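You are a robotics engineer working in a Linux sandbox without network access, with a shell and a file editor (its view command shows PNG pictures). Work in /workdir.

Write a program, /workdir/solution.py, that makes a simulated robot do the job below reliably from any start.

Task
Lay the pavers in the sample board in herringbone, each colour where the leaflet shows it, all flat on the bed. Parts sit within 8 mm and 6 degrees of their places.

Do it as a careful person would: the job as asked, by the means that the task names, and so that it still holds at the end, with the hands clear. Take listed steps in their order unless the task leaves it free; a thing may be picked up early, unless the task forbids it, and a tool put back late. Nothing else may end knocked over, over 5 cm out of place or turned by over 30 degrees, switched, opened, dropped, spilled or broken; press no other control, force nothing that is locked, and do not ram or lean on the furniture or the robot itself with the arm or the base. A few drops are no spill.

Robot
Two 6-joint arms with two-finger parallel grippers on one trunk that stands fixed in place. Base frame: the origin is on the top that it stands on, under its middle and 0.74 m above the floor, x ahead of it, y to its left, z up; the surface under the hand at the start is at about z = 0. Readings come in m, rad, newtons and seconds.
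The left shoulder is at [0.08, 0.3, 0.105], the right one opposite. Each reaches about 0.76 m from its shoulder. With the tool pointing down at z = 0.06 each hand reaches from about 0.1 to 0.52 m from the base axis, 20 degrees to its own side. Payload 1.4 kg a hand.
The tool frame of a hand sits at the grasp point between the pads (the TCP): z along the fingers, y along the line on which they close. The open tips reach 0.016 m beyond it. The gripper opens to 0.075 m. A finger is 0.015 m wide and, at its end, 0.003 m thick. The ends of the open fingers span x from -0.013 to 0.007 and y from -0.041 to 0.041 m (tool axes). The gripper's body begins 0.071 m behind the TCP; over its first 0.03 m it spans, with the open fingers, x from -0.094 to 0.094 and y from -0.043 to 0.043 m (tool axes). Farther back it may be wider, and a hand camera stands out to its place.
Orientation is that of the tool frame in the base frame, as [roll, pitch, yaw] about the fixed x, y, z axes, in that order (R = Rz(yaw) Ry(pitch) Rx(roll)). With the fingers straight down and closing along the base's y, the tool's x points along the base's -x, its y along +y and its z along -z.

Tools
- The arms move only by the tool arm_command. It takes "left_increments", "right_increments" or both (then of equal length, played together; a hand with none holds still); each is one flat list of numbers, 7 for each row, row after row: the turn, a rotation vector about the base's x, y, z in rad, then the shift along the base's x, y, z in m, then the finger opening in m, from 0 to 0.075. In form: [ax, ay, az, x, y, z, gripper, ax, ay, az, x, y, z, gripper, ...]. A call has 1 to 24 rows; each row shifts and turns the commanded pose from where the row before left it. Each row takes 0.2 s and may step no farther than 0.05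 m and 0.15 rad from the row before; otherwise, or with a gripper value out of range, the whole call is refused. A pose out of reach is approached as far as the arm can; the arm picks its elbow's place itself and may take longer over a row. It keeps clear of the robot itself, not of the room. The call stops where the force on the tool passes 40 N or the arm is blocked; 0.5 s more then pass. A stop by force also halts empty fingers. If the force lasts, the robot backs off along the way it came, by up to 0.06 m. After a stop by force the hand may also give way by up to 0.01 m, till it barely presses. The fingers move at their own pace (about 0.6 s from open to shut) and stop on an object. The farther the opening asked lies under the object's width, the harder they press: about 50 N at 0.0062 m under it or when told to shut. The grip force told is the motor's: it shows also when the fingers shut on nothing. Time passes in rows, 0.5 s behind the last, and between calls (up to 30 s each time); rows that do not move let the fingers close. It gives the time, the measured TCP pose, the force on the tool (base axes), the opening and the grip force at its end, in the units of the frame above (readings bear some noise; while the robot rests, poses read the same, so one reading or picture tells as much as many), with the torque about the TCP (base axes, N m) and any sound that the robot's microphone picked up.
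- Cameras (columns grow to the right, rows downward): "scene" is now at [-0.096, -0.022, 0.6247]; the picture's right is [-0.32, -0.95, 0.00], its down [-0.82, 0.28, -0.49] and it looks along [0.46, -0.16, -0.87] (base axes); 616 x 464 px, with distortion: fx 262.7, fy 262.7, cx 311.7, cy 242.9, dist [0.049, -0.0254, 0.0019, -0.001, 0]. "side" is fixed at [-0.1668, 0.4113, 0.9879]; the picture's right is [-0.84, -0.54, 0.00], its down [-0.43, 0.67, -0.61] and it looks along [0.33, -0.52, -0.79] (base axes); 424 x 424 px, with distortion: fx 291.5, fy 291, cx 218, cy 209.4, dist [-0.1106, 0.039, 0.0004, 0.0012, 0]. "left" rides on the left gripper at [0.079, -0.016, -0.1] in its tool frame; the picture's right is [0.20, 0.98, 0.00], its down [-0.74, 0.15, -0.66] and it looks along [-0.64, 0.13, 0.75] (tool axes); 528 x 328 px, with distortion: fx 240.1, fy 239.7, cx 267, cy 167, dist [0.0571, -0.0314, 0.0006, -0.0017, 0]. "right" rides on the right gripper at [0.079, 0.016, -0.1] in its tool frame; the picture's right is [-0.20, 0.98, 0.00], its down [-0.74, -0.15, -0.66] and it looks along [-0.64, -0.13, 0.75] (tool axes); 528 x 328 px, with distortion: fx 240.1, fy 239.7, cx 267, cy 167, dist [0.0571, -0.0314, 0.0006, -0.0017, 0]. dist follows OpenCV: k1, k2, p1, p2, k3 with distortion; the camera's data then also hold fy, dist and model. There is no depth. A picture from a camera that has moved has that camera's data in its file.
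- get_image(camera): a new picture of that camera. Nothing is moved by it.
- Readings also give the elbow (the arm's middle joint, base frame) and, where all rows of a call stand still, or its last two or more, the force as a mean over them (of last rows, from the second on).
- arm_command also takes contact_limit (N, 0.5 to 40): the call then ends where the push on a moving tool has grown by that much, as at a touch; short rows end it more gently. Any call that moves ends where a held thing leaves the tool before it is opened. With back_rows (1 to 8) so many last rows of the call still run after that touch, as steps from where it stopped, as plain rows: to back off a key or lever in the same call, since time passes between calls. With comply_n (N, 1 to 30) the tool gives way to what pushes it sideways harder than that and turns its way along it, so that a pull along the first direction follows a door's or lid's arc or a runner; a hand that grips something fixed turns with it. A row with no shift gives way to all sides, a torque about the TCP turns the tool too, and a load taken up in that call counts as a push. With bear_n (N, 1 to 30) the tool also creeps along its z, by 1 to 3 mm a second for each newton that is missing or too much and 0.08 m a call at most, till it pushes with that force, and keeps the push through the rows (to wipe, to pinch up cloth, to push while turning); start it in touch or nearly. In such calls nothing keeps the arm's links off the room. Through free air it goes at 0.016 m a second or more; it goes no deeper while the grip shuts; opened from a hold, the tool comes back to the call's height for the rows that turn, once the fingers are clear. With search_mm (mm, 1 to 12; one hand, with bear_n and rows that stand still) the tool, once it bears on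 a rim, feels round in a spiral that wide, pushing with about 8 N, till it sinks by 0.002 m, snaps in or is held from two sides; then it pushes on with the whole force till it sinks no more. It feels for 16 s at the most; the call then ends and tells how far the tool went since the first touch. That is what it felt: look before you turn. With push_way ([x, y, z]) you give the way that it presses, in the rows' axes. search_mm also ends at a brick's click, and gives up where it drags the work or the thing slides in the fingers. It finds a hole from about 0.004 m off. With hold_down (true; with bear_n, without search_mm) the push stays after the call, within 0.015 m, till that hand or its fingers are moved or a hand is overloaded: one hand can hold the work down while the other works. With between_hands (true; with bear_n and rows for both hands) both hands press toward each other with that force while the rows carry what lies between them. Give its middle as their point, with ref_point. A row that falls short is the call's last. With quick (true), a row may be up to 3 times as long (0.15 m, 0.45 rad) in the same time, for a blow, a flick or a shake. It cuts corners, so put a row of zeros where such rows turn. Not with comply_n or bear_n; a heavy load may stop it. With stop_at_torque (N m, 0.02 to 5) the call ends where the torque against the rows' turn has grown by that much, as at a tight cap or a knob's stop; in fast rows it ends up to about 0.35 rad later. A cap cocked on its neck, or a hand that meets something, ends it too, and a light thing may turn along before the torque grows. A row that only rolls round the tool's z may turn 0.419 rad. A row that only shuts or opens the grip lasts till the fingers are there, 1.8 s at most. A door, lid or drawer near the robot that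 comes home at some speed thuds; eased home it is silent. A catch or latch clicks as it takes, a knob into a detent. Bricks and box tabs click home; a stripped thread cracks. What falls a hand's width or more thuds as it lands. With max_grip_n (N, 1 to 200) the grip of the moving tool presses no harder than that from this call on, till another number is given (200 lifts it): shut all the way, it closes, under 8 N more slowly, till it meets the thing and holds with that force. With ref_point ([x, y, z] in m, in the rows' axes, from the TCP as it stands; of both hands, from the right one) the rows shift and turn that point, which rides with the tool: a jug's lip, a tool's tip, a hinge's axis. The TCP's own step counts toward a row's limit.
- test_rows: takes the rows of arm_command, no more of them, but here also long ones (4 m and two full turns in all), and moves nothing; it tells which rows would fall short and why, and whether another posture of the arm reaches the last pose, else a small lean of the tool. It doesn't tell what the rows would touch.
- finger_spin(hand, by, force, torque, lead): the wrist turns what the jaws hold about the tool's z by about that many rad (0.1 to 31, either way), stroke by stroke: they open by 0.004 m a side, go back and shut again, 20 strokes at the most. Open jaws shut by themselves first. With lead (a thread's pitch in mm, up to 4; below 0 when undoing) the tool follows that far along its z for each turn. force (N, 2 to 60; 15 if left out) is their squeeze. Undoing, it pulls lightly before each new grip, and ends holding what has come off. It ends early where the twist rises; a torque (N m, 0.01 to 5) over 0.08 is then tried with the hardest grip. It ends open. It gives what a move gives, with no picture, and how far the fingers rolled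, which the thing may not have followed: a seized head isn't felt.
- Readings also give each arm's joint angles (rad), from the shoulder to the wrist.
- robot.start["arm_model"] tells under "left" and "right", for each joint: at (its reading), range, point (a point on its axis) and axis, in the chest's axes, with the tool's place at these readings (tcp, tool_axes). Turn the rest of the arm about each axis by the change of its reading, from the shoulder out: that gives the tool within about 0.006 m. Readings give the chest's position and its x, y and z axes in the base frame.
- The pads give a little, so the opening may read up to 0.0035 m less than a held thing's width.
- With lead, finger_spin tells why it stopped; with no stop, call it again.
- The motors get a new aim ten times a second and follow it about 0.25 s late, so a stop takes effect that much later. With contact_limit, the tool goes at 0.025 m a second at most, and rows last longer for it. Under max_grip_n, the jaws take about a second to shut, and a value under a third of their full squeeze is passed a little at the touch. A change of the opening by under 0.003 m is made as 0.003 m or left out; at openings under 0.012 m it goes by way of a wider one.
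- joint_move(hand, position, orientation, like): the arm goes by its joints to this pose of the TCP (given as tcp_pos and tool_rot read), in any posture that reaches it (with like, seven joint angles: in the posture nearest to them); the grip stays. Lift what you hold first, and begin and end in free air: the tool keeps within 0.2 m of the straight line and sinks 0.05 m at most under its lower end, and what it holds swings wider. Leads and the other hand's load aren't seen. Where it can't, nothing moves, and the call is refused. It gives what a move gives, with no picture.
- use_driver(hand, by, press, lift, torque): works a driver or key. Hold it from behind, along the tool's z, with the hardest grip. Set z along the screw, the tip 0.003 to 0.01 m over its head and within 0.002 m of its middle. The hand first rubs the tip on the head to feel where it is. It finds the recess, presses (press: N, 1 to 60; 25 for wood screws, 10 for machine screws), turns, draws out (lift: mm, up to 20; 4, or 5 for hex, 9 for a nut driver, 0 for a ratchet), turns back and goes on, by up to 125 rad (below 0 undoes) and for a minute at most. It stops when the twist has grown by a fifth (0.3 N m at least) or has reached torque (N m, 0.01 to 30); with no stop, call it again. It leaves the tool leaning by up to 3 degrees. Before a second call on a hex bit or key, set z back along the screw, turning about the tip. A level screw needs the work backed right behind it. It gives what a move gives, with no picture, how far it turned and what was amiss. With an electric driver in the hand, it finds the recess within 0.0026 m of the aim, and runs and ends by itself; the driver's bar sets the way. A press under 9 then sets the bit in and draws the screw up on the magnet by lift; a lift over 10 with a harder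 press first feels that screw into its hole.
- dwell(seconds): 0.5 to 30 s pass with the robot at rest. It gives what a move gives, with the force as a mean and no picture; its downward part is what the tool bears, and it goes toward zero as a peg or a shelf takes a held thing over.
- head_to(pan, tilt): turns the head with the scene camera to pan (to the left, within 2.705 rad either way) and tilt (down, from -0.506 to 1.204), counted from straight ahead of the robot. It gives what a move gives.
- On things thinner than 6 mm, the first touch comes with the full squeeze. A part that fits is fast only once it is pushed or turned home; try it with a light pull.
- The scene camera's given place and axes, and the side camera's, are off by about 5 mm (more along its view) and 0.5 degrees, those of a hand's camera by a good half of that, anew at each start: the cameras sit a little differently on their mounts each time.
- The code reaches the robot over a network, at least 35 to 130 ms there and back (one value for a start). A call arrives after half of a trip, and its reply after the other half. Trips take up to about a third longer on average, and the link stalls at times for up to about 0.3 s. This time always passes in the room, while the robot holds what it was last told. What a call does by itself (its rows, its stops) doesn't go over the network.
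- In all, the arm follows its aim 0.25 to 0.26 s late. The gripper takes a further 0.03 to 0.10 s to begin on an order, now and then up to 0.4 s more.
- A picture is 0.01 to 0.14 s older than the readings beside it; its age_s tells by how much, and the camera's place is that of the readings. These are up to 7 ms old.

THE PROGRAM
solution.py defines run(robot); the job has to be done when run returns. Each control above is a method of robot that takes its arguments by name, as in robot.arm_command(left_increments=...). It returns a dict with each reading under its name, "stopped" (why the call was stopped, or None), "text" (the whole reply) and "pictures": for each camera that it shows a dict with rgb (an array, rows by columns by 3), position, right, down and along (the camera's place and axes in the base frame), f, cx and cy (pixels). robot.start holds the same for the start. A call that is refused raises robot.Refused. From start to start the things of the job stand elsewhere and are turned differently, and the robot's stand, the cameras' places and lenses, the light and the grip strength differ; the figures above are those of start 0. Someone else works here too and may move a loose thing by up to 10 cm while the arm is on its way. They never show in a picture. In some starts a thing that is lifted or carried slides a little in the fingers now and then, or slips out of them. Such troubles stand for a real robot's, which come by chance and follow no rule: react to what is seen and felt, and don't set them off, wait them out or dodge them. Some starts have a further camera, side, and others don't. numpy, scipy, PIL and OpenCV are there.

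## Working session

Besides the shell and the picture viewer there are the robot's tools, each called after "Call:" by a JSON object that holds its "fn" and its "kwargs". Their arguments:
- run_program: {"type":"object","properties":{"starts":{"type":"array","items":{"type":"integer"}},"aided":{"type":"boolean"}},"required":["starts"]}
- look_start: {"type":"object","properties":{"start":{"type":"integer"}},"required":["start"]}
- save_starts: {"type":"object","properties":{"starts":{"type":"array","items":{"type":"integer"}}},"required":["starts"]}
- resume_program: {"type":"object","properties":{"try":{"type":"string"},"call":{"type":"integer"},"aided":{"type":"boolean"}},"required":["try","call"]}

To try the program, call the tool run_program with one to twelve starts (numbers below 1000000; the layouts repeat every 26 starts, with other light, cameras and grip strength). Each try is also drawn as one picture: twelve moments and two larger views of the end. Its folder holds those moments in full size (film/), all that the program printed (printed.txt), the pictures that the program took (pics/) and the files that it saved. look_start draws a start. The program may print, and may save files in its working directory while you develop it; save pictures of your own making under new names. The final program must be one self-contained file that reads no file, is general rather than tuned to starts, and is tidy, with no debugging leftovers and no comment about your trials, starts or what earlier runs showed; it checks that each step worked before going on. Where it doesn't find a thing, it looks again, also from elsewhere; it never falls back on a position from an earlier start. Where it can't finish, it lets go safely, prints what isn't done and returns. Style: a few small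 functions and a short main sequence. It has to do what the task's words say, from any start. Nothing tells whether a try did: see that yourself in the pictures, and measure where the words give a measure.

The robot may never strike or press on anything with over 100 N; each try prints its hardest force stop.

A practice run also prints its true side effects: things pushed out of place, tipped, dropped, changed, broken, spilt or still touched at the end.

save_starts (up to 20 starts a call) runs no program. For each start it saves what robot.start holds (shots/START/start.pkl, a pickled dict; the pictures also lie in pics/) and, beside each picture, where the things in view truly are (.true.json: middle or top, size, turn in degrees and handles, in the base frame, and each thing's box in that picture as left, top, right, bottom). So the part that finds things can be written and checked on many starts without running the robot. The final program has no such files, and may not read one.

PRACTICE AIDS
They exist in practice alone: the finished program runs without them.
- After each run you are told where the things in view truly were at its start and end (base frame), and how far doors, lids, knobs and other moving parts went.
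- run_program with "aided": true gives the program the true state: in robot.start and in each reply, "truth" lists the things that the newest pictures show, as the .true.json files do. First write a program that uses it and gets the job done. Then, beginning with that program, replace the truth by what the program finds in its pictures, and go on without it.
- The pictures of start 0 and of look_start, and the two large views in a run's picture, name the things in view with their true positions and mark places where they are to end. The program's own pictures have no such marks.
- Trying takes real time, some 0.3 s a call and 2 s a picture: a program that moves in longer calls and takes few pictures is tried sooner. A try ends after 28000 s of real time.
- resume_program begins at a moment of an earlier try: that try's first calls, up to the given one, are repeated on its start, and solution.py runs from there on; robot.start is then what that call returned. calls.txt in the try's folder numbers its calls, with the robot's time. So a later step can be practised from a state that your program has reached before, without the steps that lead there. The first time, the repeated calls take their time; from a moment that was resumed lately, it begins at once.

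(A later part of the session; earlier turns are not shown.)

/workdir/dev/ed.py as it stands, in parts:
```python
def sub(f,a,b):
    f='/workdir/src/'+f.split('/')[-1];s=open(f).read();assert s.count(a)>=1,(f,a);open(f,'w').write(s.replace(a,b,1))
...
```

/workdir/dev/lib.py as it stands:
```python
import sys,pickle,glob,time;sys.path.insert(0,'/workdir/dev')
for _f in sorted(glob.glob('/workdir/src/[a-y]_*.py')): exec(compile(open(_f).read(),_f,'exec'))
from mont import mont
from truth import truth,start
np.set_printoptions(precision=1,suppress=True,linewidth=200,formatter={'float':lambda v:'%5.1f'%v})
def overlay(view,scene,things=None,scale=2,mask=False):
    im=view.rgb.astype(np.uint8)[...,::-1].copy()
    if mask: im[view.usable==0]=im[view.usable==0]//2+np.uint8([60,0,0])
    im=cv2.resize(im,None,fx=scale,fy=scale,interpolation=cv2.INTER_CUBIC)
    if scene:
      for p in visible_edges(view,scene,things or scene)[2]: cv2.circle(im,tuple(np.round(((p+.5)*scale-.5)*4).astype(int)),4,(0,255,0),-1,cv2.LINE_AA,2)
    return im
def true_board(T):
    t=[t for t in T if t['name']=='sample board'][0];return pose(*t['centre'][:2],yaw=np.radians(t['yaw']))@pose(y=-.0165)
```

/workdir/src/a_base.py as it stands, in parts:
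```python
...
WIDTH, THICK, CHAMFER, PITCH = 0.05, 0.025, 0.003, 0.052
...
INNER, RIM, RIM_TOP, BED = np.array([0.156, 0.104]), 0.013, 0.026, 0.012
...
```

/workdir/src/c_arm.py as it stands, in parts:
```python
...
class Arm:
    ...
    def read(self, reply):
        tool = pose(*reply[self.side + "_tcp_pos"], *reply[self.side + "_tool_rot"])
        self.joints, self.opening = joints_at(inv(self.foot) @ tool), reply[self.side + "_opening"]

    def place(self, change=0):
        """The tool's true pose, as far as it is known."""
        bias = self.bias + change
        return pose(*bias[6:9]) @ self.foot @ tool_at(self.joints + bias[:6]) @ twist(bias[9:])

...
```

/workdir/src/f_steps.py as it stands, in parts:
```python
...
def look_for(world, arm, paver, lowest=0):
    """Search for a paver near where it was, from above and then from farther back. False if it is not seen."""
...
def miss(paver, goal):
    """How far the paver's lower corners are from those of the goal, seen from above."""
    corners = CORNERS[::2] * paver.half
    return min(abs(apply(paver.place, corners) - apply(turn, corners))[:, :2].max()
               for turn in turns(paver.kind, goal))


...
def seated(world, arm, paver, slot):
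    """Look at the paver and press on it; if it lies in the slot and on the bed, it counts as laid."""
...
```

```bash
cd /workdir && cat src/f_*.py src/z_*.py
```

```text
# ---------------------------------------------------------------- picking and laying

GOOD_FIT = 0.55
HOLD_DOUBT = np.diag([0.003, 0.0003, 0.003, 0.005, 0.05, 0.003])  # it can only slide along the pads


def find_hold(world, arm, view):
    """The held paver stays where it was in the hand unless the picture clearly shows that it slid."""
    paver, scene = arm.held, world.scene() + [arm.held]
    paver.place = view.place @ arm.hold
    still = align(view, scene, {paver: planar(0, 0)}, (4,))[paver]
    if align(view, scene, {paver: HOLD_DOUBT}, (20, 4, 4))[paver] > still + 0.15:
        arm.hold = inv(view.place) @ paver.place
    view.paint(view.usable, apply(view.place @ arm.hold, CORNERS * paver.half), 0)


def look(world, arm, doubt):
    """Steer by a picture: find the held paver in the hand, and the hand among the things in doubt."""
    view, before = arm.picture(), {thing: thing.place for thing in doubt}
    if arm.held:
        find_hold(world, arm, view)
    doubt = {view: arm.doubt()[0], **doubt}
    fits = align(view, world.scene(), doubt, (48, 12, 4, 4) if abs(doubt[view]).max() > 0.01 else (12, 4, 4))
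    found = max(fits.values()) > GOOD_FIT
    if found:
        arm.learn(view.place, doubt[view])
    for thing, place in before.items():
        thing.place, thing.doubt = (thing.place, doubt[thing]) if found else (place, thing.doubt)
    if arm.held:
        arm.held.place = arm.place() @ arm.hold
    return fits if found else None


def look_at_board(world, arm):
    """Steer by the board and the laid pavers; those near the fingers may have been nudged."""
    doubt = {world.board: planar(0, 0)}
    for paver in world.laid:
        nudge = 0.0006 if gap([paver], arm.place()[:3, 3]) < 0.065 else 0.0002
        doubt[paver] = np.linalg.qr(np.hstack([paver.doubt, planar(nudge, 10 * nudge)]).T, mode="r").T
    return look(world, arm, doubt)


def look_for(world, arm, paver, lowest=0):
    """Search for a paver near where it was, from above and then from farther back. False if it is not seen."""
    last = paver.place
    arm.lift()
    arm.set_grip(OPEN)
    for least in (lowest, lowest, 0):
        look_at_board(world, arm)
        if find_fallen(arm.picture(), world.scene(), paver, least) > GOOD_FIT:
            return True
        paver.place = last
        arm.go(pose(*0.035 * arm.place()[:2, 0], 0.01) @ arm.place())
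    return False


def clear_way(world, arm, tools):
    """Move the other arm aside, and check that this one can take these poses."""
    for other in world.arms:
        if other is not arm:
            other.park(ASIDE)
    refused = [tool for tool in tools if not arm.can_reach(tool)]
    world.setbacks += refused
    return not refused


def reach_down(world, arm, paver, grasp, stages):
    """Bring the tool to a pose in the paver's frame, steering by the paver. False if that fails."""
    going = arm.travel(paver.place @ grasp) and look(world, arm, {paver: planar(0.01, 0.06)})
    for rise, near in stages:
        for _ in range(4):
            going = (going and arm.go(pose(z=rise) @ paver.place @ grasp, 0.008)
                     and look(world, arm, {paver: planar(0.001, 0.02)}))
            error = untwist(inv(paver.place) @ pose(z=-rise) @ arm.place() @ pose(*TIP) @ inv(grasp @ pose(*TIP)))
            if (abs(error) < [0.003, 0.004, near, 0.04, 0.04, 0.06]).all():
                break
    if not going:
        world.setbacks.append(paver.place @ grasp)
    return bool(going)


def push(world, arm, paver, hook, stroke, opening):
    """Set the fingertips down behind the paver and slide it along the table."""
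    arm.picture()
    arm.grip = opening
    if reach_down(world, arm, paver, hook, [(0.025, 0.004)]):
        first = paver.place
        for share in [0, *np.linspace(0, 1, int(norm(stroke) / 0.025) + 2)]:
            if not arm.go(first @ pose(*share * stroke) @ hook, 0.007):
                break
            paver.place = first @ pose(*stroke * max(share - 0.015 / norm(stroke), 0))
        world.setbacks.append(first @ hook)


def pick(world, arm, paver, grasp):
    """Grip the paver by its top edge and lift it. False if it is not there."""
    arm.grip = OPEN
    if not reach_down(world, arm, paver, grasp, [(0.02, 0.005), (0, 0.0015)]):
        return False
    arm.set_grip(0)
    if not arm.holding():
        world.setbacks.append(paver.place @ grasp)
        arm.set_grip(OPEN)
        return False
    along, _, depth, _, pitch, _ = untwist(inv(grasp) @ inv(paver.place) @ arm.place())
    arm.held, arm.hold = paver, inv(grasp @ pose(along, 0, depth, pitch=pitch))
    world.loose.remove(paver)
    arm.lift()
    view = arm.picture()
    paver.place = view.place @ arm.hold
    align(view, world.scene() + [paver], {paver: HOLD_DOUBT + spatial(0.001, 0.01)}, (20, 4, 4))
    arm.hold = inv(view.place) @ paver.place
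    return True


def release(arm):
    """Let go of the paver and lift the hand clear."""
    arm.held = None
    arm.set_grip(WIDTH + 0.007)
    arm.lift()
    arm.set_grip(OPEN)


def set_down(world, arm, spot):
    """Put the held paver on the table. False if it is not seen to lie there."""
    paver, tool = arm.held, spot @ inv(arm.hold)
    arm.travel(tool)
    find_hold(world, arm, arm.picture())
    for rise in (0.02, 0.005):
        arm.go(pose(z=rise) @ spot @ inv(arm.hold), 0.006)
    paver.place = flat(arm.place() @ arm.hold, 0)
    world.loose.append(paver)
    release(arm)
    return bool(look(world, arm, {paver: planar(0.003, 0.04)}))


def put_aside(world, arm):
    """Put the held paver on the free spot that is easiest to reach."""
    arm.lift()
    spots = free_spots(world, arm.held, world.scene())
    spots = np.vstack([spots, spots @ pose(yaw=np.pi)])
    return set_down(world, arm, spots[strain(world, arm, spots @ inv(arm.hold)).argmin()])


def bottom(paver):
    return paver.corners()[:, 2].min()


def miss(paver, goal):
    """How far the paver's lower corners are from those of the goal, seen from above."""
    corners = CORNERS[::2] * paver.half
    return min(abs(apply(paver.place, corners) - apply(turn, corners))[:, :2].max()
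               for turn in turns(paver.kind, goal))


def lower_to(world, arm, aim, height):
    """Move the held paver over the aim, with its bottom at this height, and look where it got to."""
    arm.go(flat(aim, height) @ inv(arm.hold), 0.002)
    return look_at_board(world, arm)


def insert(world, arm, slot):
    """One try at lowering the held paver into its slot. True once it is in.
    It is steered to its aim just above the laid pavers, above the rim, and as deep as the fingers allow."""
    paver = arm.held
    for stage, (gate, patience) in enumerate(((LAID_TOP + 0.004, 4), (RIM_TOP + 0.003, 3), (BED + 0.002, 2))):
        while patience:
            tips = apply(inv(arm.hold), both_fingers(TIP, WIDTH))[..., 2].min() + THICK / 2
            aim, was = way_in(world, paver, slot)[stage], bottom(paver)
            floor = max(gate, LAID_TOP - tips) if stage else gate
            if was < floor + 0.002 and miss(paver, aim) < 0.0012:
                break
            height = max(floor, was - 0.006) if stage else max(floor, (was + floor) / 2 - 0.003)
            if not lower_to(world, arm, aim, min(height, was + 0.003 * (stage == 0))):
                return False
            patience -= bottom(paver) > was - 0.001
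        if bottom(paver) > floor + 0.003:
            return False
    return True


def lay(world, arm, slot):
    """Lower the held paver into the slot, given in the board's frame, and let go. False if it is still held."""
    tool = world.board.place @ slot @ inv(arm.hold)
    if arm.travel(tool):
        for _ in range(3):
            if look_at_board(world, arm) and insert(world, arm, slot):
                release(arm)
                return True
            arm.lift()
    world.setbacks.append(tool)
    return False


def feel_to(world, arm, point):
    """Shift the fingertips to a point over the board, and look where they got to."""
    arm.go(pose(*point - arm.tip()) @ arm.place(), 0.004)
    look_at_board(world, arm)


def tamp(world, arm, paver):
    """Press on the paver's top. True if the fingertips get as low as on a paver that lies on the bed."""
    arm.set_grip(0.03)
    feel_to(world, arm, [*paver.place[:2, 3], LAID_TOP - 0.004])
    felt = arm.tip()[2]
    arm.lift()
    return felt < LAID_TOP + 0.0035


def seated(world, arm, paver, slot):
    """Look at the paver and press on it; if it lies in the slot and on the bed, it counts as laid."""
    paver.place, paver.doubt = flat(paver.place, BED), planar(0.0015, 0.02)
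    world.laid.append(paver)
    fits = look_at_board(world, arm)
    if fits and fits[paver] > 0.4 and miss(paver, world.board.place @ slot) < 0.007 and tamp(world, arm, paver):
        return True
    world.laid.remove(paver)
    return False


def nudge(world, arm, paver, goal):
    """With the fingers shut, push the paver toward the goal at the side that stands out or up the most."""
    corners, sides = paver.corners()[::2], []
    for axis, sign in product((0, 1), (-1, 1)):
        way = sign * goal[:3, axis]
        out = (corners - goal[:3, 3]) @ way - paver.half[axis]
        ends = np.argsort(out)[2:]
        sides.append((out.max() + corners[ends, 2].mean(), way, corners[ends], out[ends]))
    _, way, edge, out = max(sides, key=lambda side: side[0])
    share = min(0.5 + (out[1] - out[0]) / 0.016, 0.85)
    reach = -(np.vstack(both_fingers(TIP_OUTLINE[1:4], 0)) - TIP) @ arm.place()[:3, :3].T @ way
    first = np.average(edge, 0, [1 - share, share]) + way * (reach.max() + 0.006)
    last = first - way * (0.006 + np.average(out, 0, [1 - share, share]) + 0.007 * (edge[:, 2].mean() > BED + 0.004))
    trail = np.linspace(first, last, 4)[:, None] + 0.008 * CORNERS[::2]
    first[2] = last[2] = max(ground(world.scene(), trail.reshape(-1, 3)).max(), RIM_TOP) + 0.004
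    arm.set_grip(0)
    for point in ([*first[:2], max(paver.corners()[:, 2]) + 0.008], first, first, last, last):
        feel_to(world, arm, point)
    paver.place = pose(*-way * max(out.mean(), 0)) @ paver.place


def recover(world, arm, paver, slot):
    """Find a paver that was pushed, fell or did not sink in. Near its slot it is worked in,
    elsewhere it is left to be picked. False if it is not seen."""
    goal, lowest = world.board.place @ slot, 0
    world.loose = [other for other in world.loose if other is not paver]
    for attempt in range(8):
        if not look_for(world, arm, paver, lowest):
            return False
        lowest = BED + THICK / 2 + 0.003
        if paver.place[2, 3] < lowest and miss(paver, goal) < 0.003 + 0.0005 * attempt:
            if seated(world, arm, paver, slot):
                return True
        elif miss(paver, goal) > 0.04 or grasp_costs(world, paver.kind, paver.place, world.scene()).min() < 1:
            world.loose.append(paver)
            return True
        else:
            nudge(world, arm, paver, goal)
            lowest = 0
    raise GiveUp(f"a {paver.kind} paver does not sink into its place")


def carry(world, arm, paver, grasp, goal, slot):
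    """Bring the paver to the goal, which is the slot or on the table. False if it has to be looked for."""
    try:
        if not pick(world, arm, paver, grasp):
            return False
        if goal[2, 3] < BED + THICK / 4:
            return set_down(world, arm, goal)
        if lay(world, arm, inv(world.board.place) @ goal):
            return seated(world, arm, paver, slot)
        put_aside(world, arm)
        survey(world)
        return True
    except Slipped:
        arm.held, paver.place = None, arm.place() @ arm.hold
        return False


def advance(world, kind, slot):
    """One action toward filling the slot: a carry, or a push that makes one possible."""
    plan = plan_carry(world, kind, world.board.place @ slot)
    if plan:
        arm, paver, grasp, goal = plan
        if not clear_way(world, arm, [paver.place @ grasp, goal @ grasp]) or carry(world, *plan, slot):
            return
    else:
        arm, paver, hook, stroke, opening = plan_push(world, kind)
        if not clear_way(world, arm, [paver.place @ hook]):
            return
        push(world, arm, paver, hook, stroke, opening)
    if not recover(world, arm, paver, slot):
        survey(world)


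def find(world, kind):
    """If no loose paver of this kind is known, look again: from the head, then from the hands."""
    for _ in range(2):
        if not world.of_kind(kind):
            survey(world)
        if not world.of_kind(kind):
            search(world, kind)
    if not world.of_kind(kind):
        raise GiveUp(f"no {kind} paver is to be seen")


def fill(world, step):
    """Bring a paver of the step's colour into the step's slot."""
    kind, count = step[0], len(world.laid)
    for _ in range(25):
        find(world, kind)
        advance(world, kind, slot_of(step))
        if len(world.laid) > count:
            return
    raise GiveUp(f"no {kind} paver could be brought to its place")


def run(robot):
    world = World(robot)
    try:
        survey(world)
        for step in PATTERN:
            fill(world, step)
    except (GiveUp, robot.Refused) as reason:
        print(f"Not done: {reason}; {len(world.laid)} of {len(PATTERN)} pavers are laid.")
    for arm in world.arms:
        with suppress(Slipped):
            if arm.held:
                put_aside(world, arm)
        arm.held = None
        arm.park(PARKED)


# ================= development harness (not part of the final program)
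import pickle,time,os,sys,traceback
np.set_printoptions(precision=1,suppress=True,linewidth=200,formatter={'float':lambda v:'%5.1f'%v})
_L=[];_O=[];_S={'n':0,'clock':0,'truth':[],'pic':0};_ev=[]
def _log(*a):
    _O.append('%4d %6.1f '%(_S['n'],_S['clock'])+' '.join(str(x) for x in a))
def _say(*a): _log('!!',*a);_ev.append('%d:'%_S['n']+' '.join(str(x) for x in a))
class _R:
    def __init__(s,r): s.r=r;s.start=r.start;s.Refused=r.Refused;_L.append(('start',{},r.start))
    def __getattr__(s,n):
        def f(**k):
            o=getattr(s.r,n)(**k);_S['n']+=1;_S['clock']=o.get('clock',_S['clock'])
            if o.get('truth'): _S['truth']=o['truth']
            if n=='test_rows': _log('  test',[str(v)[:100] for a,v in o.items() if 'short' in a])
            _L.append((n,k,{a:b for a,b in o.items() if a!='text'}))
            if o.get('stopped'): _say('STOP',o['stopped'].split(':',1)[-1][:60])
            for a in o:
                if n!='test_rows' and ('reach' in a or 'short' in a) or 'sound' in a or 'heard' in a: _say(a[:10],str(o[a])[:120])
            return o
        return f
def _ov(view,scene,things):
    im=view.rgb.astype(np.uint8)[...,::-1].copy();im[view.usable==0]=im[view.usable==0]//4*3+np.uint8([30,0,0])
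    im=cv2.resize(im,None,fx=2,fy=2,interpolation=cv2.INTER_CUBIC)
    try:
        for p in visible_edges(view,scene,things)[2]: cv2.circle(im,tuple(np.round(((p+.5)*2-.5)*4).astype(int)),4,(0,255,0),-1,cv2.LINE_AA,2)
    except Exception: pass
    return im
def _u(T): e=untwist(T);return np.r_[e[:3]*1e3,np.degrees(e[3:])]
_align=align
def align(view,scene,doubt,*a,**k):
    import copy
    p0={m:m.place for m in doubt};d0=dict(doubt);idx={id(t):i for i,t in enumerate(scene)}
    r=_align(view,scene,doubt,*a,**k)
    if not np.allclose(view.mount,np.eye(4)):
        th=list(r);_log('  align','cam' if view in doubt else 'held',_u(inv(p0[view if view in doubt else th[0]])@(view if view in doubt else th[0]).place),' '.join('%.2f'%x for x in r.values()),'sd',norm(doubt[view if view in doubt else th[0]],axis=1)*[1e3,1e3,1e3,57,57,57])
        if a!=((4,),): cv2.imwrite('ov%04d%s.jpg'%(_S['n'],'c' if view in doubt else 'h'),_ov(view,scene,th),[1,80])
        _A.append(dict(n=_S['n'],mount=view.mount,place=p0.get(view,view.place),after=view.place,usable=np.packbits(view.usable),scene=[(t.kind,p0.get(t,t.place),d0.get(t),t.place) for t in scene],cam=d0.get(view),args=a))
    return r
_A=[]
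def _wrap(name,pre=None,post=None,owner=None):
    g=globals();f=getattr(owner,name,None) if owner else g.get(name)
    if f is None: return
    def w(*a,**k):
        if pre: pre(*a,**k)
        r=f(*a,**k)
        if post: post(r,*a,**k)
        return r
    setattr(owner,name,w) if owner else g.__setitem__(name,w)
def _desc(t): return '%s(%.3f,%.3f,%.3f,%.0f)'%(t.kind,*t.place[:3,3],np.degrees(np.arctan2(t.place[1,0],t.place[0,0])))
def _post_survey(r,w,*a,**k):
    _say('survey',len(w.loose),'+',len(w.laid));_log(*[_desc(t) for t in w.scene() if t not in w.laid]);cv2.imwrite('clear%04d.png'%_S['n'],np.uint8(w.clear*255)[::-1,::-1])
_wrap('survey',post=_post_survey)
_wrap('fill',pre=lambda w,s:_log('==== FILL',len(w.laid)+1,s))
def _pre_pick(w,arm,p,g,*a): _log('pick',arm.side,_desc(p),'lean %.2f'%np.arcsin(g[0,2]*-1),'q',np.degrees(arm.joints_for(p.place@g)))
_wrap('pick',pre=_pre_pick,post=lambda r,w,arm,*a:_log('picked hold',_u(inv(arm.hold)@pose(*TIP)@inv(DOWN)),'tips',np.median(arm.tip_shifts,0)*1e3 if arm.tip_shifts else None,'bias',np.degrees(arm.bias[:6]),arm.bias[6:9]*1e3) if r else _say('pick failed'))
_wrap('set_down',post=lambda r,*a:_log('relay') if r else _say('relay',r))
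_wrap('push',pre=lambda w,arm,p,h,st,op:(_say('push'),_log('push',arm.side,_desc(p),'to',(p.place@pose(*st))[:2,3]*1e3,'tilt %.0f'%np.degrees(np.arccos(-h[2,2])),op,'q',np.degrees(arm.joints_for(p.place@h)))))
_wrap('clear_way',post=lambda r,*a:None if r else _log('refused'))
def _true(p):
    try:
        T=_S['truth'];t=min([t for t in T if 'paver' in t['name']],key=lambda t:norm(np.subtract(t['centre'],p.place[:3,3])));return 'true(%.3f,%.3f,%.3f,%.0f,tilt %d)'%(*t['centre'],t['yaw'],t['tilt'])
    except Exception: return ''
_wrap('feel_to',post=lambda r,w,arm,pt:(_h.update(felt=arm.tip()[2],F=_L[-2][2].get(arm.side+'_contact_force')),_log('  feel',np.array(pt)*1e3,'at',arm.tip()*1e3,_h['F'])))
_wrap('tamp',post=lambda r,w,arm,p:(_log('tamp',r,'%.1f'%((_h['felt']-LAID_TOP)*1e3),_h['F'],_true(p)),None if r else _say('HIGH %.1f'%((_h['felt']-LAID_TOP)*1e3))))
_wrap('seated',post=lambda r,w,arm,p,s:(_log('laid',r,_laid(w),'miss %.1f'%(miss(p,w.board.place@s)*1e3)),None if r else _say('not seated')))
_wrap('find_fallen',post=lambda r,v,sc,p,lo:_log('fallen %.2f'%r,_desc(p),'tilt %.0f'%np.degrees(np.arccos(min(p.place[2,2],1))),_true(p),lo))
_wrap('recover',post=lambda r,*a:_say('recover',r))
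_wrap('nudge',pre=lambda *a:_say('nudge'))
_wrap('search',post=lambda r,w,k:_say('search',len(w.loose)))
_wrap('go',owner=Arm,post=lambda r,arm,pl,*a:_log('  go',r,'tip',apply(arm.place(),TIP)*1e3,'err',(apply(arm.place(),TIP)-apply(pl,TIP))*1e3,'F',_L[-1][2].get(arm.side+'_contact_force')))
def _post_lower(r,w,arm,aim,bottom,*a,**k):
    if not r: return _say('lower: lost',arm.opening)
    B=w.board.place;M=inv(B)@arm.held.place;A=inv(B)@aim;e=_u(M@inv(A));e[:2]=(M-A)[:2,3]*1e3;e[2]=(M[2,3]-THICK/2)*1e3
    _log('lower %.0f'%(bottom*1e3),'err',e,'miss %.1f'%(miss(arm.held,aim)*1e3),'aim',A[:2,3]*1e3,'lag',np.round((arm.command-arm.joints)*1e3).astype(int).tolist())
_h={}
_wrap('find_hold',pre=lambda w,arm,v:_h.update(h=arm.hold),post=lambda r,w,arm,v:None if arm.hold is _h['h'] else (_say if norm((inv(_h['h'])@arm.hold)[2,3])>.003 else _log)('slid',_u(inv(_h['h'])@arm.hold)[[2,4]]))
_wrap('lower_to',post=_post_lower)
_wrap('insert',post=lambda r,*a:None if r else _say('insert',r))
def _nom(i): k,c,r=PATTERN[i][:3];return slot_of((k,c,r,0,0))
def _laid(w):
    out=[]
    for i,p in enumerate(w.laid):
        M=inv(w.board.place)@p.place;d=(M[:2,3]-_nom(i)[:2,3])*1e3;y=(np.degrees(np.arctan2(M[1,0],M[0,0]))+45)%90-45;out.append('%.1f,%.1f,%.1f'%(*d,y))
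    return ' | '.join(out)
_wrap('lay',post=lambda r,w,*a:None if r else _say('lay failed'))
_run=run
def run(robot):
    t0=time.process_time()
    try: _run(_R(robot))
    except Exception: _say('CRASH',traceback.format_exc()[-900:])
    finally:
        open('trace.txt','w').write('\n'.join(_O)+'\n')
        for n,k,o in _L[1:]:
            if 'pictures' in o: o['pictures']={c:dict(p) for c,p in o['pictures'].items()}
        pickle.dump(_L,open('log.pkl','wb'));pickle.dump(_A,open('align.pkl','wb'))
        print('cpu %.0f;'%(time.process_time()-t0),'; '.join(e[:70] for e in _ev)[:900])
```

```bash
cd /workdir && cat dev/ed.py dev/mk.sh && python3 - <<'E'
exec(open('dev/ed.py').read())
sub('src/f_steps.py','''    for attempt in range(8):
        if not look_for(world, arm, paver, lowest):
            return False
        lowest = BED + THICK / 2 + 0.003
        if paver.place[2, 3] < lowest and miss(paver, goal) < 0.003 + 0.0005 * attempt:
            if seated(world, arm, paver, slot):
                return True
''','''    for _ in range(10):
        if not look_for(world, arm, paver, lowest):
            return False
        if not lowest and miss(paver, goal) < 0.012:
            if seated(world, arm, paver, slot):
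                return True
            lowest = BED + THICK / 2 + 0.003
''')
E
dev/mk.sh && python3 -c "import solution" && cat dev/x5.py
```

```text
def sub(f,a,b):
    f='/workdir/src/'+f.split('/')[-1];s=open(f).read();assert s.count(a)>=1,(f,a);open(f,'w').write(s.replace(a,b,1))
def cut(f,a,b,new):
    """replace from a up to (not incl.) b; b=None: to the end"""
    f='/workdir/src/'+f.split('/')[-1];s=open(f).read();i=s.index(a);j=s.index(b,i+1) if b else len(s);open(f,'w').write(s[:i]+new+s[j:])
#!/bin/bash
cd /workdir; cat src/[a-y]_*.py > solution.py; [ "$1" = clean ] || cat src/z_debug.py >> solution.py; python -m py_compile solution.py && wc -l solution.py
1376 solution.py
exec(open('dev/lib.py').read())
# estimated against true offsets of the laid pavers from their nominal places, at the last look
for d in sys.argv[1:]:
    L=pickle.load(open(d+'/log.pkl','rb'));A=[a for a in pickle.load(open(d+'/align.pkl','rb')) if a['cam'] is not None and a['scene'][0][2] is not None]
    a=A[-1];T=[]
    for n in range(len(L)-1,a['n']-60,-1):
        for t in L[n][2].get('truth',[]):
            if not any(norm(np.subtract(t['centre'],o['centre']))<.02 and t['name']==o['name'] for o in T): T.append(t)
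    B=true_board(T);o1=[];o2=[]
    for i,s in enumerate([s for s in a['scene'][1:] if s[2] is not None]):
        M=inv(a['scene'][0][3])@s[3];nom=slot_of((*PATTERN[i][:3],0,0))[:2,3]
        t=min([t for t in T if 'paver' in t['name']],key=lambda t:norm(np.subtract(t['centre'],(B@M)[:3,3])))
        N=inv(B)@pose(*t['centre'],yaw=np.radians(t['yaw']));f=lambda M:'%3.0f%3.0f%3.0f'%(*((M[:2,3]-nom)*1e3),(np.degrees(np.arctan2(M[1,0],M[0,0]))+45)%90-45)
        o1.append(f(M));o2.append(f(N))
    print(d[-7:],'est ','|'.join(o1));print(d[-7:],'true','|'.join(o2))
```

Call:
{"fn": "run_program", "kwargs": {"starts": [19,13,5,0,24,7], "aided": true}}

```text
start 19: the program ran to its end; ended at 1519 s after 1072 calls; force stops 0; side effects: none; picture: runs/015_start19/film.png
truly, at the start (base frame, m): sample board middle [0.386, -0.017, 0.013], turned -89.0 degrees; clay paver middle [0.148, 0.17, 0.013], turned -174.0 degrees; clay paver middle [0.042, -0.12, 0.013], turned 121.0 degrees; clay paver middle [0.292, 0.531, 0.013], turned 179.0 degrees; clay paver middle [0.436, -0.242, 0.013], turned 11.0 degrees; clay paver middle [0.191, 0.38, 0.013], turned -1.0 degrees; clay paver middle [0.272, -0.31, 0.013], turned 29.0 degrees; clay paver middle [0.569, 0.496, 0.013], turned -15.0 degrees; clay paver middle [0.168, -0.431, 0.013], turned 71.0 degrees; clay paver middle [0.594, 0.277, 0.013], turned 14.0 degrees; clay paver middle [0.42, -0.348, 0.013], turned -16.0 degrees; half paver middle [0.181, -0.02, 0.013], turned -81.0 degrees; half paver middle [0.109, 0.03, 0.013], turned 1.0 degrees; half paver middle [0.309, 0.249, 0.013], turned 51.0 degrees; half paver middle [0.488, -0.48, 0.013], turned -152.0 degrees; leaflet middle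 [0.655, -0.09, 0.133], turned -91.0 degrees
truly, at the end (base frame, m): sample board middle [0.387, -0.013, 0.013], turned -89.0 degrees; clay paver middle [0.148, 0.17, 0.013], turned -174.0 degrees; clay paver middle [0.042, -0.12, 0.013], turned 121.0 degrees; clay paver middle [0.292, 0.531, 0.013], turned 179.0 degrees; clay paver middle [0.436, -0.242, 0.013], turned 11.0 degrees; clay paver middle [0.191, 0.38, 0.013], turned -1.0 degrees; clay paver middle [0.367, 0.116, 0.025], turned -179.0 degrees; clay paver middle [0.569, 0.496, 0.013], turned -15.0 degrees; clay paver middle [0.168, -0.431, 0.013], turned 71.0 degrees; clay paver middle [0.594, 0.277, 0.013], turned 14.0 degrees; clay paver middle [0.414, 0.065, 0.025], turned 180.0 degrees; half paver middle [0.444, 0.118, 0.025], turned 91.0 degrees; half paver middle [0.448, 0.014, 0.025], turned 91.0 degrees; half paver middle [0.309, 0.249, 0.013], turned 51.0 degrees; half paver middle [0.488, -0.48, 0.013], turned -152.0 degrees
Not done: a buff paver does not sink into its place; 3 of 14 pavers are laid.
cpu 332; 24:survey 14 + 0; 151:HIGH 3.6; 151:not seated; 163:recover True; 255:HIGH 3.9; 255:not seated; 267:HIGH 4.1; 267:not seated; 272:nudge; 297:HIGH 3.8; 297:not seated; 302:recover True; 312:pick failed; 324:HIGH 9.7; 324:not seated; 329:recover True; 335:pick failed; 346:HIGH 11.4; 346:not seated; 355:nudge; 381:HIGH 10.9; 381:not seated; 386:nudge; 410:HIGH 12.0; 410:not seated; 418:nudge; 436:nudge; 452:nudge; 468:recover True; 537:HIGH 4.4; 537:not seated; 549:HIGH 4.4; 549:not seated; 554:recover True; 567:pick failed; 578:HIGH 7.1; 578:not seated; 583:recover True; 591:pick failed; 603:HIGH 10.2; 603:not seated; 615:nudge; 640:HIGH 8.7; 640:not seated; 645:recover True; 654:pick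 failed; 666:HIGH 5.9; 666:not seated; 678:nudge; 703:HIGH 6.9; 703:not seated; 708:recover True; 721:pick failed; 733:HIGH 5.3; 733:not seated; 738:nudge; 762:HIGH 6.4; 762:not seated; 767:nudge; 798:HIGH 6.9

start 13: the program ran to its end; ended at 1619 s after 1223 calls; force stops 1, the hardest at 40 N; side effects: none; picture: runs/015_start13/film.png
truly, at the start (base frame, m): sample board middle [0.364, 0.3, 0.013], turned -90.0 degrees; clay paver middle [0.305, 0.793, 0.013], turned 170.0 degrees; clay paver middle [0.145, 0.106, 0.013], turned 57.0 degrees; clay paver middle [0.324, 0.706, 0.013], turned 13.0 degrees; clay paver middle [0.498, 0.065, 0.013], turned 145.0 degrees; clay paver middle [0.643, 0.592, 0.013], turned 123.0 degrees; clay paver middle [0.307, 0.045, 0.013], turned 5.0 degrees; clay paver middle [0.322, 0.589, 0.013], turned -135.0 degrees; clay paver middle [0.418, -0.205, 0.013], turned 164.0 degrees; clay paver middle [0.519, 0.541, 0.013], turned 165.0 degrees; clay paver middle [0.463, -0.025, 0.013], turned 0.0 degrees; half paver middle [0.119, 0.44, 0.013], turned 23.0 degrees; half paver middle [0.138, -0.064, 0.013], turned -142.0 degrees; half paver middle [0.084, 0.631, 0.013], turned 147.0 degrees; half paver middle [0.335, -0.104, 0.013], turned 9.0 degrees; leaflet middle [0.682, 0.259, 0.133], turned -92.0 degrees
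truly, at the end (base frame, m): sample board middle [0.364, 0.3, 0.013], turned -90.0 degrees; clay paver middle [0.27, 0.404, 0.025], turned -90.0 degrees; clay paver middle [0.427, 0.251, 0.025], turned 90.0 degrees; clay paver middle [0.325, 0.354, 0.025], turned 90.0 degrees; clay paver middle [0.377, 0.304, 0.025], turned 90.0 degrees; clay paver middle [0.643, 0.592, 0.013], turned 123.0 degrees; clay paver middle [0.35, 0.43, 0.025], turned 0.0 degrees; clay paver middle [0.401, 0.38, 0.025], turned 180.0 degrees; clay paver middle [0.401, 0.17, 0.025], turned 0.0 degrees; clay paver middle [0.301, 0.279, 0.025], turned -180.0 degrees; clay paver middle [0.328, 0.226, 0.025], turned -179.0 degrees; half paver middle [0.325, 0.171, 0.025], turned 0.0 degrees; half paver middle [0.426, 0.43, 0.025], turned -91.0 degrees; half paver middle [0.427, 0.328, 0.025], turned 0.0 degrees; half paver middle [0.269, 0.328, 0.025], turned 90.0 degrees
Not done: a buff paver does not sink into its place; 12 of 14 pavers are laid.
cpu 230; 24:survey 14 + 0; 315:HIGH 3.8; 315:not seated; 327:HIGH 3.8; 327:not seated; 338:nudge; 363:HIGH 4.8; 363:not seated; 372:nudge; 396:recover True; 514:HIGH 3.5; 514:not seated; 526:HIGH 3.8; 526:not seated; 531:nudge; 555:recover True; 556:push; 575:recover True; 639:slid [ -3.7  -0.9]; 696:push; 715:recover True; 755:HIGH 4.1; 755:not seated; 767:HIGH 4.0; 767:not seated; 772:nudge; 777:left hand  row 6 (row 6: the arm would meet the robot's body; shor; 779:left hand  row 2 (row 2: the arm would meet the robot's body; shor; 796:HIGH 4.2; 796:not seated; 804:nudge; 828:HIGH 3.7; 828:not seated; 833:nudge; 858:HIGH 3.8; 858:not seated; 863:recover True; 881:STOP  the force on the tool passed its limit at 40 N (the reading; 882:pick failed;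 894:recover True; 989:insert False; 1019:HIGH 5.1; 1019:not seated; 1031:HIGH 5.2; 1031:not seated; 1036:nudge; 1059:HIGH 56.5; 1059:not seated; 1064:

start 5: the program ran to its end; ended at 645 s after 475 calls; force stops 0; side effects: none; picture: runs/015_start5/film.png
truly, at the start (base frame, m): sample board middle [0.31, -0.292, 0.013], turned 7.0 degrees; clay paver middle [0.299, -0.059, 0.013], turned -4.0 degrees; clay paver middle [0.328, -0.628, 0.013], turned 1.0 degrees; clay paver middle [0.356, 0.163, 0.013], turned -178.0 degrees; clay paver middle [0.461, -0.555, 0.013], turned -15.0 degrees; clay paver middle [0.607, 0.002, 0.013], turned 39.0 degrees; clay paver middle [0.114, -0.523, 0.013], turned 8.0 degrees; clay paver middle [0.398, 0.066, 0.013], turned 2.0 degrees; clay paver middle [0.31, -0.528, 0.013], turned 166.0 degrees; clay paver middle [0.446, -0.036, 0.013], turned -135.0 degrees; clay paver middle [0.331, -0.757, 0.013], turned 55.0 degrees; half paver middle [0.077, -0.132, 0.013], turned -4.0 degrees; half paver middle [0.214, -0.523, 0.013], turned 0.0 degrees; half paver middle [0.586, 0.142, 0.013], turned -128.0 degrees; half paver middle [0.51, -0.732, 0.013], turned 165.0 degrees; leaflet middle [0.652, -0.385, 0.133], turned -91.0 degrees
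truly, at the end (base frame, m): sample board middle [0.31, -0.292, 0.013], turned 7.0 degrees; clay paver middle [0.354, -0.224, 0.025], turned 6.0 degrees; clay paver middle [0.309, -0.282, 0.025], turned 7.0 degrees; clay paver middle [0.356, 0.163, 0.013], turned -178.0 degrees; clay paver middle [0.461, -0.555, 0.013], turned -15.0 degrees; clay paver middle [0.607, 0.002, 0.013], turned 39.0 degrees; clay paver middle [0.231, -0.267, 0.025], turned 97.0 degrees; clay paver middle [0.398, 0.066, 0.013], turned 2.0 degrees; clay paver middle [0.184, -0.324, 0.025], turned 96.0 degrees; clay paver middle [0.446, -0.036, 0.013], turned -135.0 degrees; clay paver middle [0.331, -0.757, 0.013], turned 55.0 degrees; half paver middle [0.177, -0.247, 0.025], turned 97.0 degrees; half paver middle [0.277, -0.233, 0.025], turned 7.0 degrees; half paver middle [0.586, 0.142, 0.013], turned -128.0 degrees; half paver middle [0.51, -0.732, 0.013], turned 165.0 degrees
Not done: a red paver does not sink into its place; 5 of 14 pavers are laid.
cpu 96; 24:survey 14 + 0; 304:HIGH 4.0; 304:not seated; 316:HIGH 3.9; 316:not seated; 327:nudge; 351:HIGH 4.1; 351:not seated; 356:nudge; 381:HIGH 4.1; 381:not seated; 393:nudge; 418:HIGH 4.0; 418:not seated; 427:nudge; 452:HIGH 4.1; 452:not seated; 461:nudge

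start 0: the program ran to its end; ended at 919 s after 718 calls; force stops 1, the hardest at 40 N; side effects: none; picture: runs/015_start0/film.png
truly, at the start (base frame, m): sample board middle [0.332, -0.264, 0.013], turned -89.0 degrees; clay paver middle [0.109, 0.116, 0.013], turned -75.0 degrees; clay paver middle [0.292, -0.546, 0.013], turned -3.0 degrees; clay paver middle [0.363, 0.022, 0.013], turned 29.0 degrees; clay paver middle [0.455, -0.494, 0.013], turned -8.0 degrees; clay paver middle [0.045, -0.122, 0.013], turned -117.0 degrees; clay paver middle [0.018, -0.523, 0.013], turned 82.0 degrees; clay paver middle [0.561, 0.102, 0.013], turned 111.0 degrees; clay paver middle [0.303, -0.634, 0.013], turned -22.0 degrees; clay paver middle [0.505, 0.216, 0.013], turned 162.0 degrees; clay paver middle [0.533, -0.602, 0.013], turned 177.0 degrees; half paver middle [0.141, -0.199, 0.013], turned 62.0 degrees; half paver middle [0.4, -0.772, 0.013], turned -75.0 degrees; half paver middle [0.231, 0.066, 0.013], turned 87.0 degrees; half paver middle [0.504, -0.691, 0.013], turned 14.0 degrees; box of joint sand middle [0.668, 0.31, 0.085], turned -81.0 degrees
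truly, at the end (base frame, m): sample board middle [0.333, -0.264, 0.013], turned -89.0 degrees; clay paver middle [0.345, -0.263, 0.025], turned 91.0 degrees; clay paver middle [0.396, -0.312, 0.025], turned -90.0 degrees; clay paver middle [0.293, -0.215, 0.025], turned 91.0 degrees; clay paver middle [0.455, -0.494, 0.013], turned -8.0 degrees; clay paver middle [0.045, -0.122, 0.013], turned -117.0 degrees; clay paver middle [0.314, -0.134, 0.025], turned -179.0 degrees; clay paver middle [0.561, 0.102, 0.013], turned 111.0 degrees; clay paver middle [0.368, -0.186, 0.025], turned 1.0 degrees; clay paver middle [0.37, -0.391, 0.025], turned 1.0 degrees; clay paver middle [0.533, -0.602, 0.013], turned 177.0 degrees; half paver middle [0.395, -0.236, 0.025], turned 1.0 degrees; half paver middle [0.4, -0.772, 0.013], turned -75.0 degrees; half paver middle [0.392, -0.134, 0.025], turned 89.0 degrees; half paver middle [0.504, -0.691, 0.013], turned 14.0 degrees
Not done: a red paver does not sink into its place; 7 of 14 pavers are laid.
cpu 139; 24:survey 14 + 0; 41:STOP  the held thing left the tool; the commanded pose is now the; 46:recover True; 118:slid [ -6.2  -2.3]; 195:right hand row 5 (row 5: the arm would meet the robot's body; shor; 195:pick failed; 200:recover True; 362:left hand  row 1 (row 1: joint 4 at its end (1 is at the shoulder); 410:slid [ -5.6  -1.9]; 463:HIGH 4.3; 463:not seated; 475:HIGH 4.1; 475:not seated; 480:recover True; 489:pick failed; 501:HIGH 9.1; 501:not seated; 509:recover True; 527:STOP  the force on the tool passed its limit at 40 N (the reading; 540:HIGH 3.5; 540:not seated; 545:recover True; 573:STOP  the held thing left the tool; the commanded pose is now the; 585:HIGH 9.5; 585:not seated; 594:nudge; 612:HIGH 9.6; 612:not seated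; 617:nudge; 637:HIGH 10.5; 637:not seated; 647:nudge; 671:HIGH 10.4; 671:not seated; 676:nudge; 697:HIGH 11.3; 697:not seated; 702:nudge

start 24: the program ran to its end; ended at 1401 s after 1000 calls; force stops 14, the hardest at 42 N; side effects: none; picture: runs/015_start24/film.png
truly, at the start (base frame, m): sample board middle [0.307, -0.311, 0.013], turned 177.0 degrees; clay paver middle [-0.004, -0.104, 0.013], turned 155.0 degrees; clay paver middle [0.077, -0.642, 0.013], turned -101.0 degrees; clay paver middle [0.442, -0.084, 0.013], turned -134.0 degrees; clay paver middle [0.442, -0.537, 0.013], turned 6.0 degrees; clay paver middle [0.14, -0.004, 0.013], turned -82.0 degrees; clay paver middle [0.229, -0.537, 0.013], turned 8.0 degrees; clay paver middle [0.278, 0.025, 0.013], turned 2.0 degrees; clay paver middle [0.196, -0.749, 0.013], turned -141.0 degrees; clay paver middle [0.504, 0.185, 0.013], turned -74.0 degrees; clay paver middle [0.378, -0.701, 0.013], turned -173.0 degrees; half paver middle [0.235, -0.103, 0.013], turned 68.0 degrees; half paver middle [0.267, -0.625, 0.013], turned 131.0 degrees; half paver middle [0.437, 0.013, 0.013], turned -92.0 degrees; half paver middle [0.431, -0.792, 0.013], turned 15.0 degrees; leaflet middle [0.625, -0.26, 0.133], turned -93.0 degrees
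truly, at the end (base frame, m): sample board middle [0.308, -0.312, 0.013], turned 177.0 degrees; clay paver middle [-0.064, -0.072, 0.013], turned 155.0 degrees; clay paver middle [0.308, -0.321, 0.025], turned -3.0 degrees; clay paver middle [0.363, -0.27, 0.025], turned 177.0 degrees; clay paver middle [0.415, -0.223, 0.025], turned -3.0 degrees; clay paver middle [0.257, -0.372, 0.025], turned 177.0 degrees; clay paver middle [0.384, -0.347, 0.025], turned -93.0 degrees; clay paver middle [0.438, -0.301, 0.025], turned -94.0 degrees; clay paver middle [0.177, -0.338, 0.025], turned 87.0 degrees; clay paver middle [0.286, -0.243, 0.025], turned 88.0 degrees; clay paver middle [0.233, -0.294, 0.025], turned -93.0 degrees; half paver middle [0.434, -0.38, 0.025], turned 87.0 degrees; half paver middle [0.333, -0.372, 0.025], turned -3.0 degrees; half paver middle [0.337, -0.219, 0.025], turned -93.0 degrees; half paver middle [0.181, -0.261, 0.025], turned -94.0 degrees
Not done: no red paver could be brought to its place; 13 of 14 pavers are laid.
cpu 131; 24:survey 14 + 0; 498:STOP  the force on the tool passed its limit at 40 N (the reading; 499:STOP  the arm was blocked (hand on something outside); the comman; 499:pick failed; 511:recover False; 533:survey 5 + 10; 619:STOP  the arm was blocked (hand on something outside); the comman; 668:STOP  the arm was blocked (hand on something outside); the comman; 669:push; 697:recover True; 698:STOP  the arm was blocked (hand on something outside); the comman; 699:push; 728:recover True; 729:STOP  the arm was blocked (hand on something outside); the comman; 732:STOP  the arm was blocked (hand on something outside); the comman; 756:pick failed; 761:recover True; 799:STOP  the force on the tool passed its limit at 42 N (the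 reading; 804:STOP  the force on the tool passed its limit at 42 N (the reading; 805:slid [ -3.4   2.3]; 807:STOP  the force on the tool passed its limit at 41 N (the reading; 80

start 7: the program ran to its end; ended at 1335 s after 990 calls; force stops 1, the hardest at 40 N; side effects: none; picture: runs/015_start7/film.png
truly, at the start (base frame, m): sample board middle [0.398, 0.099, 0.013], turned 86.0 degrees; clay paver middle [0.174, 0.072, 0.013], turned -20.0 degrees; clay paver middle [0.166, -0.333, 0.013], turned 78.0 degrees; clay paver middle [0.195, 0.457, 0.013], turned -100.0 degrees; clay paver middle [0.548, -0.337, 0.013], turned 25.0 degrees; clay paver middle [0.592, 0.383, 0.013], turned -39.0 degrees; clay paver middle [0.167, -0.071, 0.013], turned -102.0 degrees; clay paver middle [0.475, 0.375, 0.013], turned -85.0 degrees; clay paver middle [0.309, -0.348, 0.013], turned -21.0 degrees; clay paver middle [0.393, 0.606, 0.013], turned -176.0 degrees; clay paver middle [0.416, -0.223, 0.013], turned 116.0 degrees; half paver middle [0.166, 0.215, 0.013], turned 40.0 degrees; half paver middle [0.263, -0.237, 0.013], turned 150.0 degrees; half paver middle [0.445, 0.486, 0.013], turned 124.0 degrees; half paver middle [0.441, -0.33, 0.013], turned -32.0 degrees
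truly, at the end (base frame, m): sample board middle [0.398, 0.098, 0.013], turned 86.0 degrees; clay paver middle [0.339, 0.151, 0.025], turned -94.0 degrees; clay paver middle [0.166, -0.333, 0.013], turned 78.0 degrees; clay paver middle [0.386, 0.095, 0.025], turned 85.0 degrees; clay paver middle [0.432, 0.042, 0.025], turned 85.0 degrees; clay paver middle [0.592, 0.383, 0.013], turned -39.0 degrees; clay paver middle [0.417, -0.034, 0.025], turned 176.0 degrees; clay paver middle [0.371, 0.231, 0.025], turned 176.0 degrees; clay paver middle [0.309, -0.348, 0.013], turned -21.0 degrees; clay paver middle [0.393, 0.606, 0.013], turned -176.0 degrees; clay paver middle [0.355, 0.021, 0.025], turned 176.0 degrees; half paver middle [0.166, 0.215, 0.013], turned 40.0 degrees; half paver middle [0.326, -0.027, 0.025], turned 176.0 degrees; half paver middle [0.333, 0.075, 0.025], turned -4.0 degrees; half paver middle [0.441, -0.33, 0.013], turned -32.0 degrees
Not done: a red paver does not sink into its place; 7 of 14 pavers are laid.
cpu 193; 24:survey 14 + 0; 72:HIGH 5.4; 72:not seated; 84:HIGH 3.7; 84:not seated; 89:recover True; 100:pick failed; 112:HIGH 9.8; 112:not seated; 117:recover True; 123:pick failed; 135:HIGH 4.2; 135:not seated; 140:recover True; 186:HIGH 4.5; 186:not seated; 192:not seated; 203:recover True; 358:HIGH 4.9; 358:not seated; 370:HIGH 5.0; 370:not seated; 375:nudge; 392:nudge; 417:HIGH 4.9; 417:not seated; 422:recover True; 443:STOP  the force on the tool passed its limit at 40 N (the reading; 444:pick failed; 450:not seated; 455:recover True; 616:slid [ -5.8  -1.5]; 665:slid [ -6.7  -0.6]; 709:STOP  the held thing left the tool; the commanded pose is now the; 714:recover True; 770:slid [ -5.5  -1.8]; 799:insert False; 825:HIGH 5.8; 825:not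 seated; 836:HIGH 5.4; 836:not seated; 841:nudge; 865:HIGH 4.8; 865:not seated; 877:nudge; 901:HIGH 20.1; 901:not seated; 910:nudge; 934:HIGH 4.5; 934:not seated;
```

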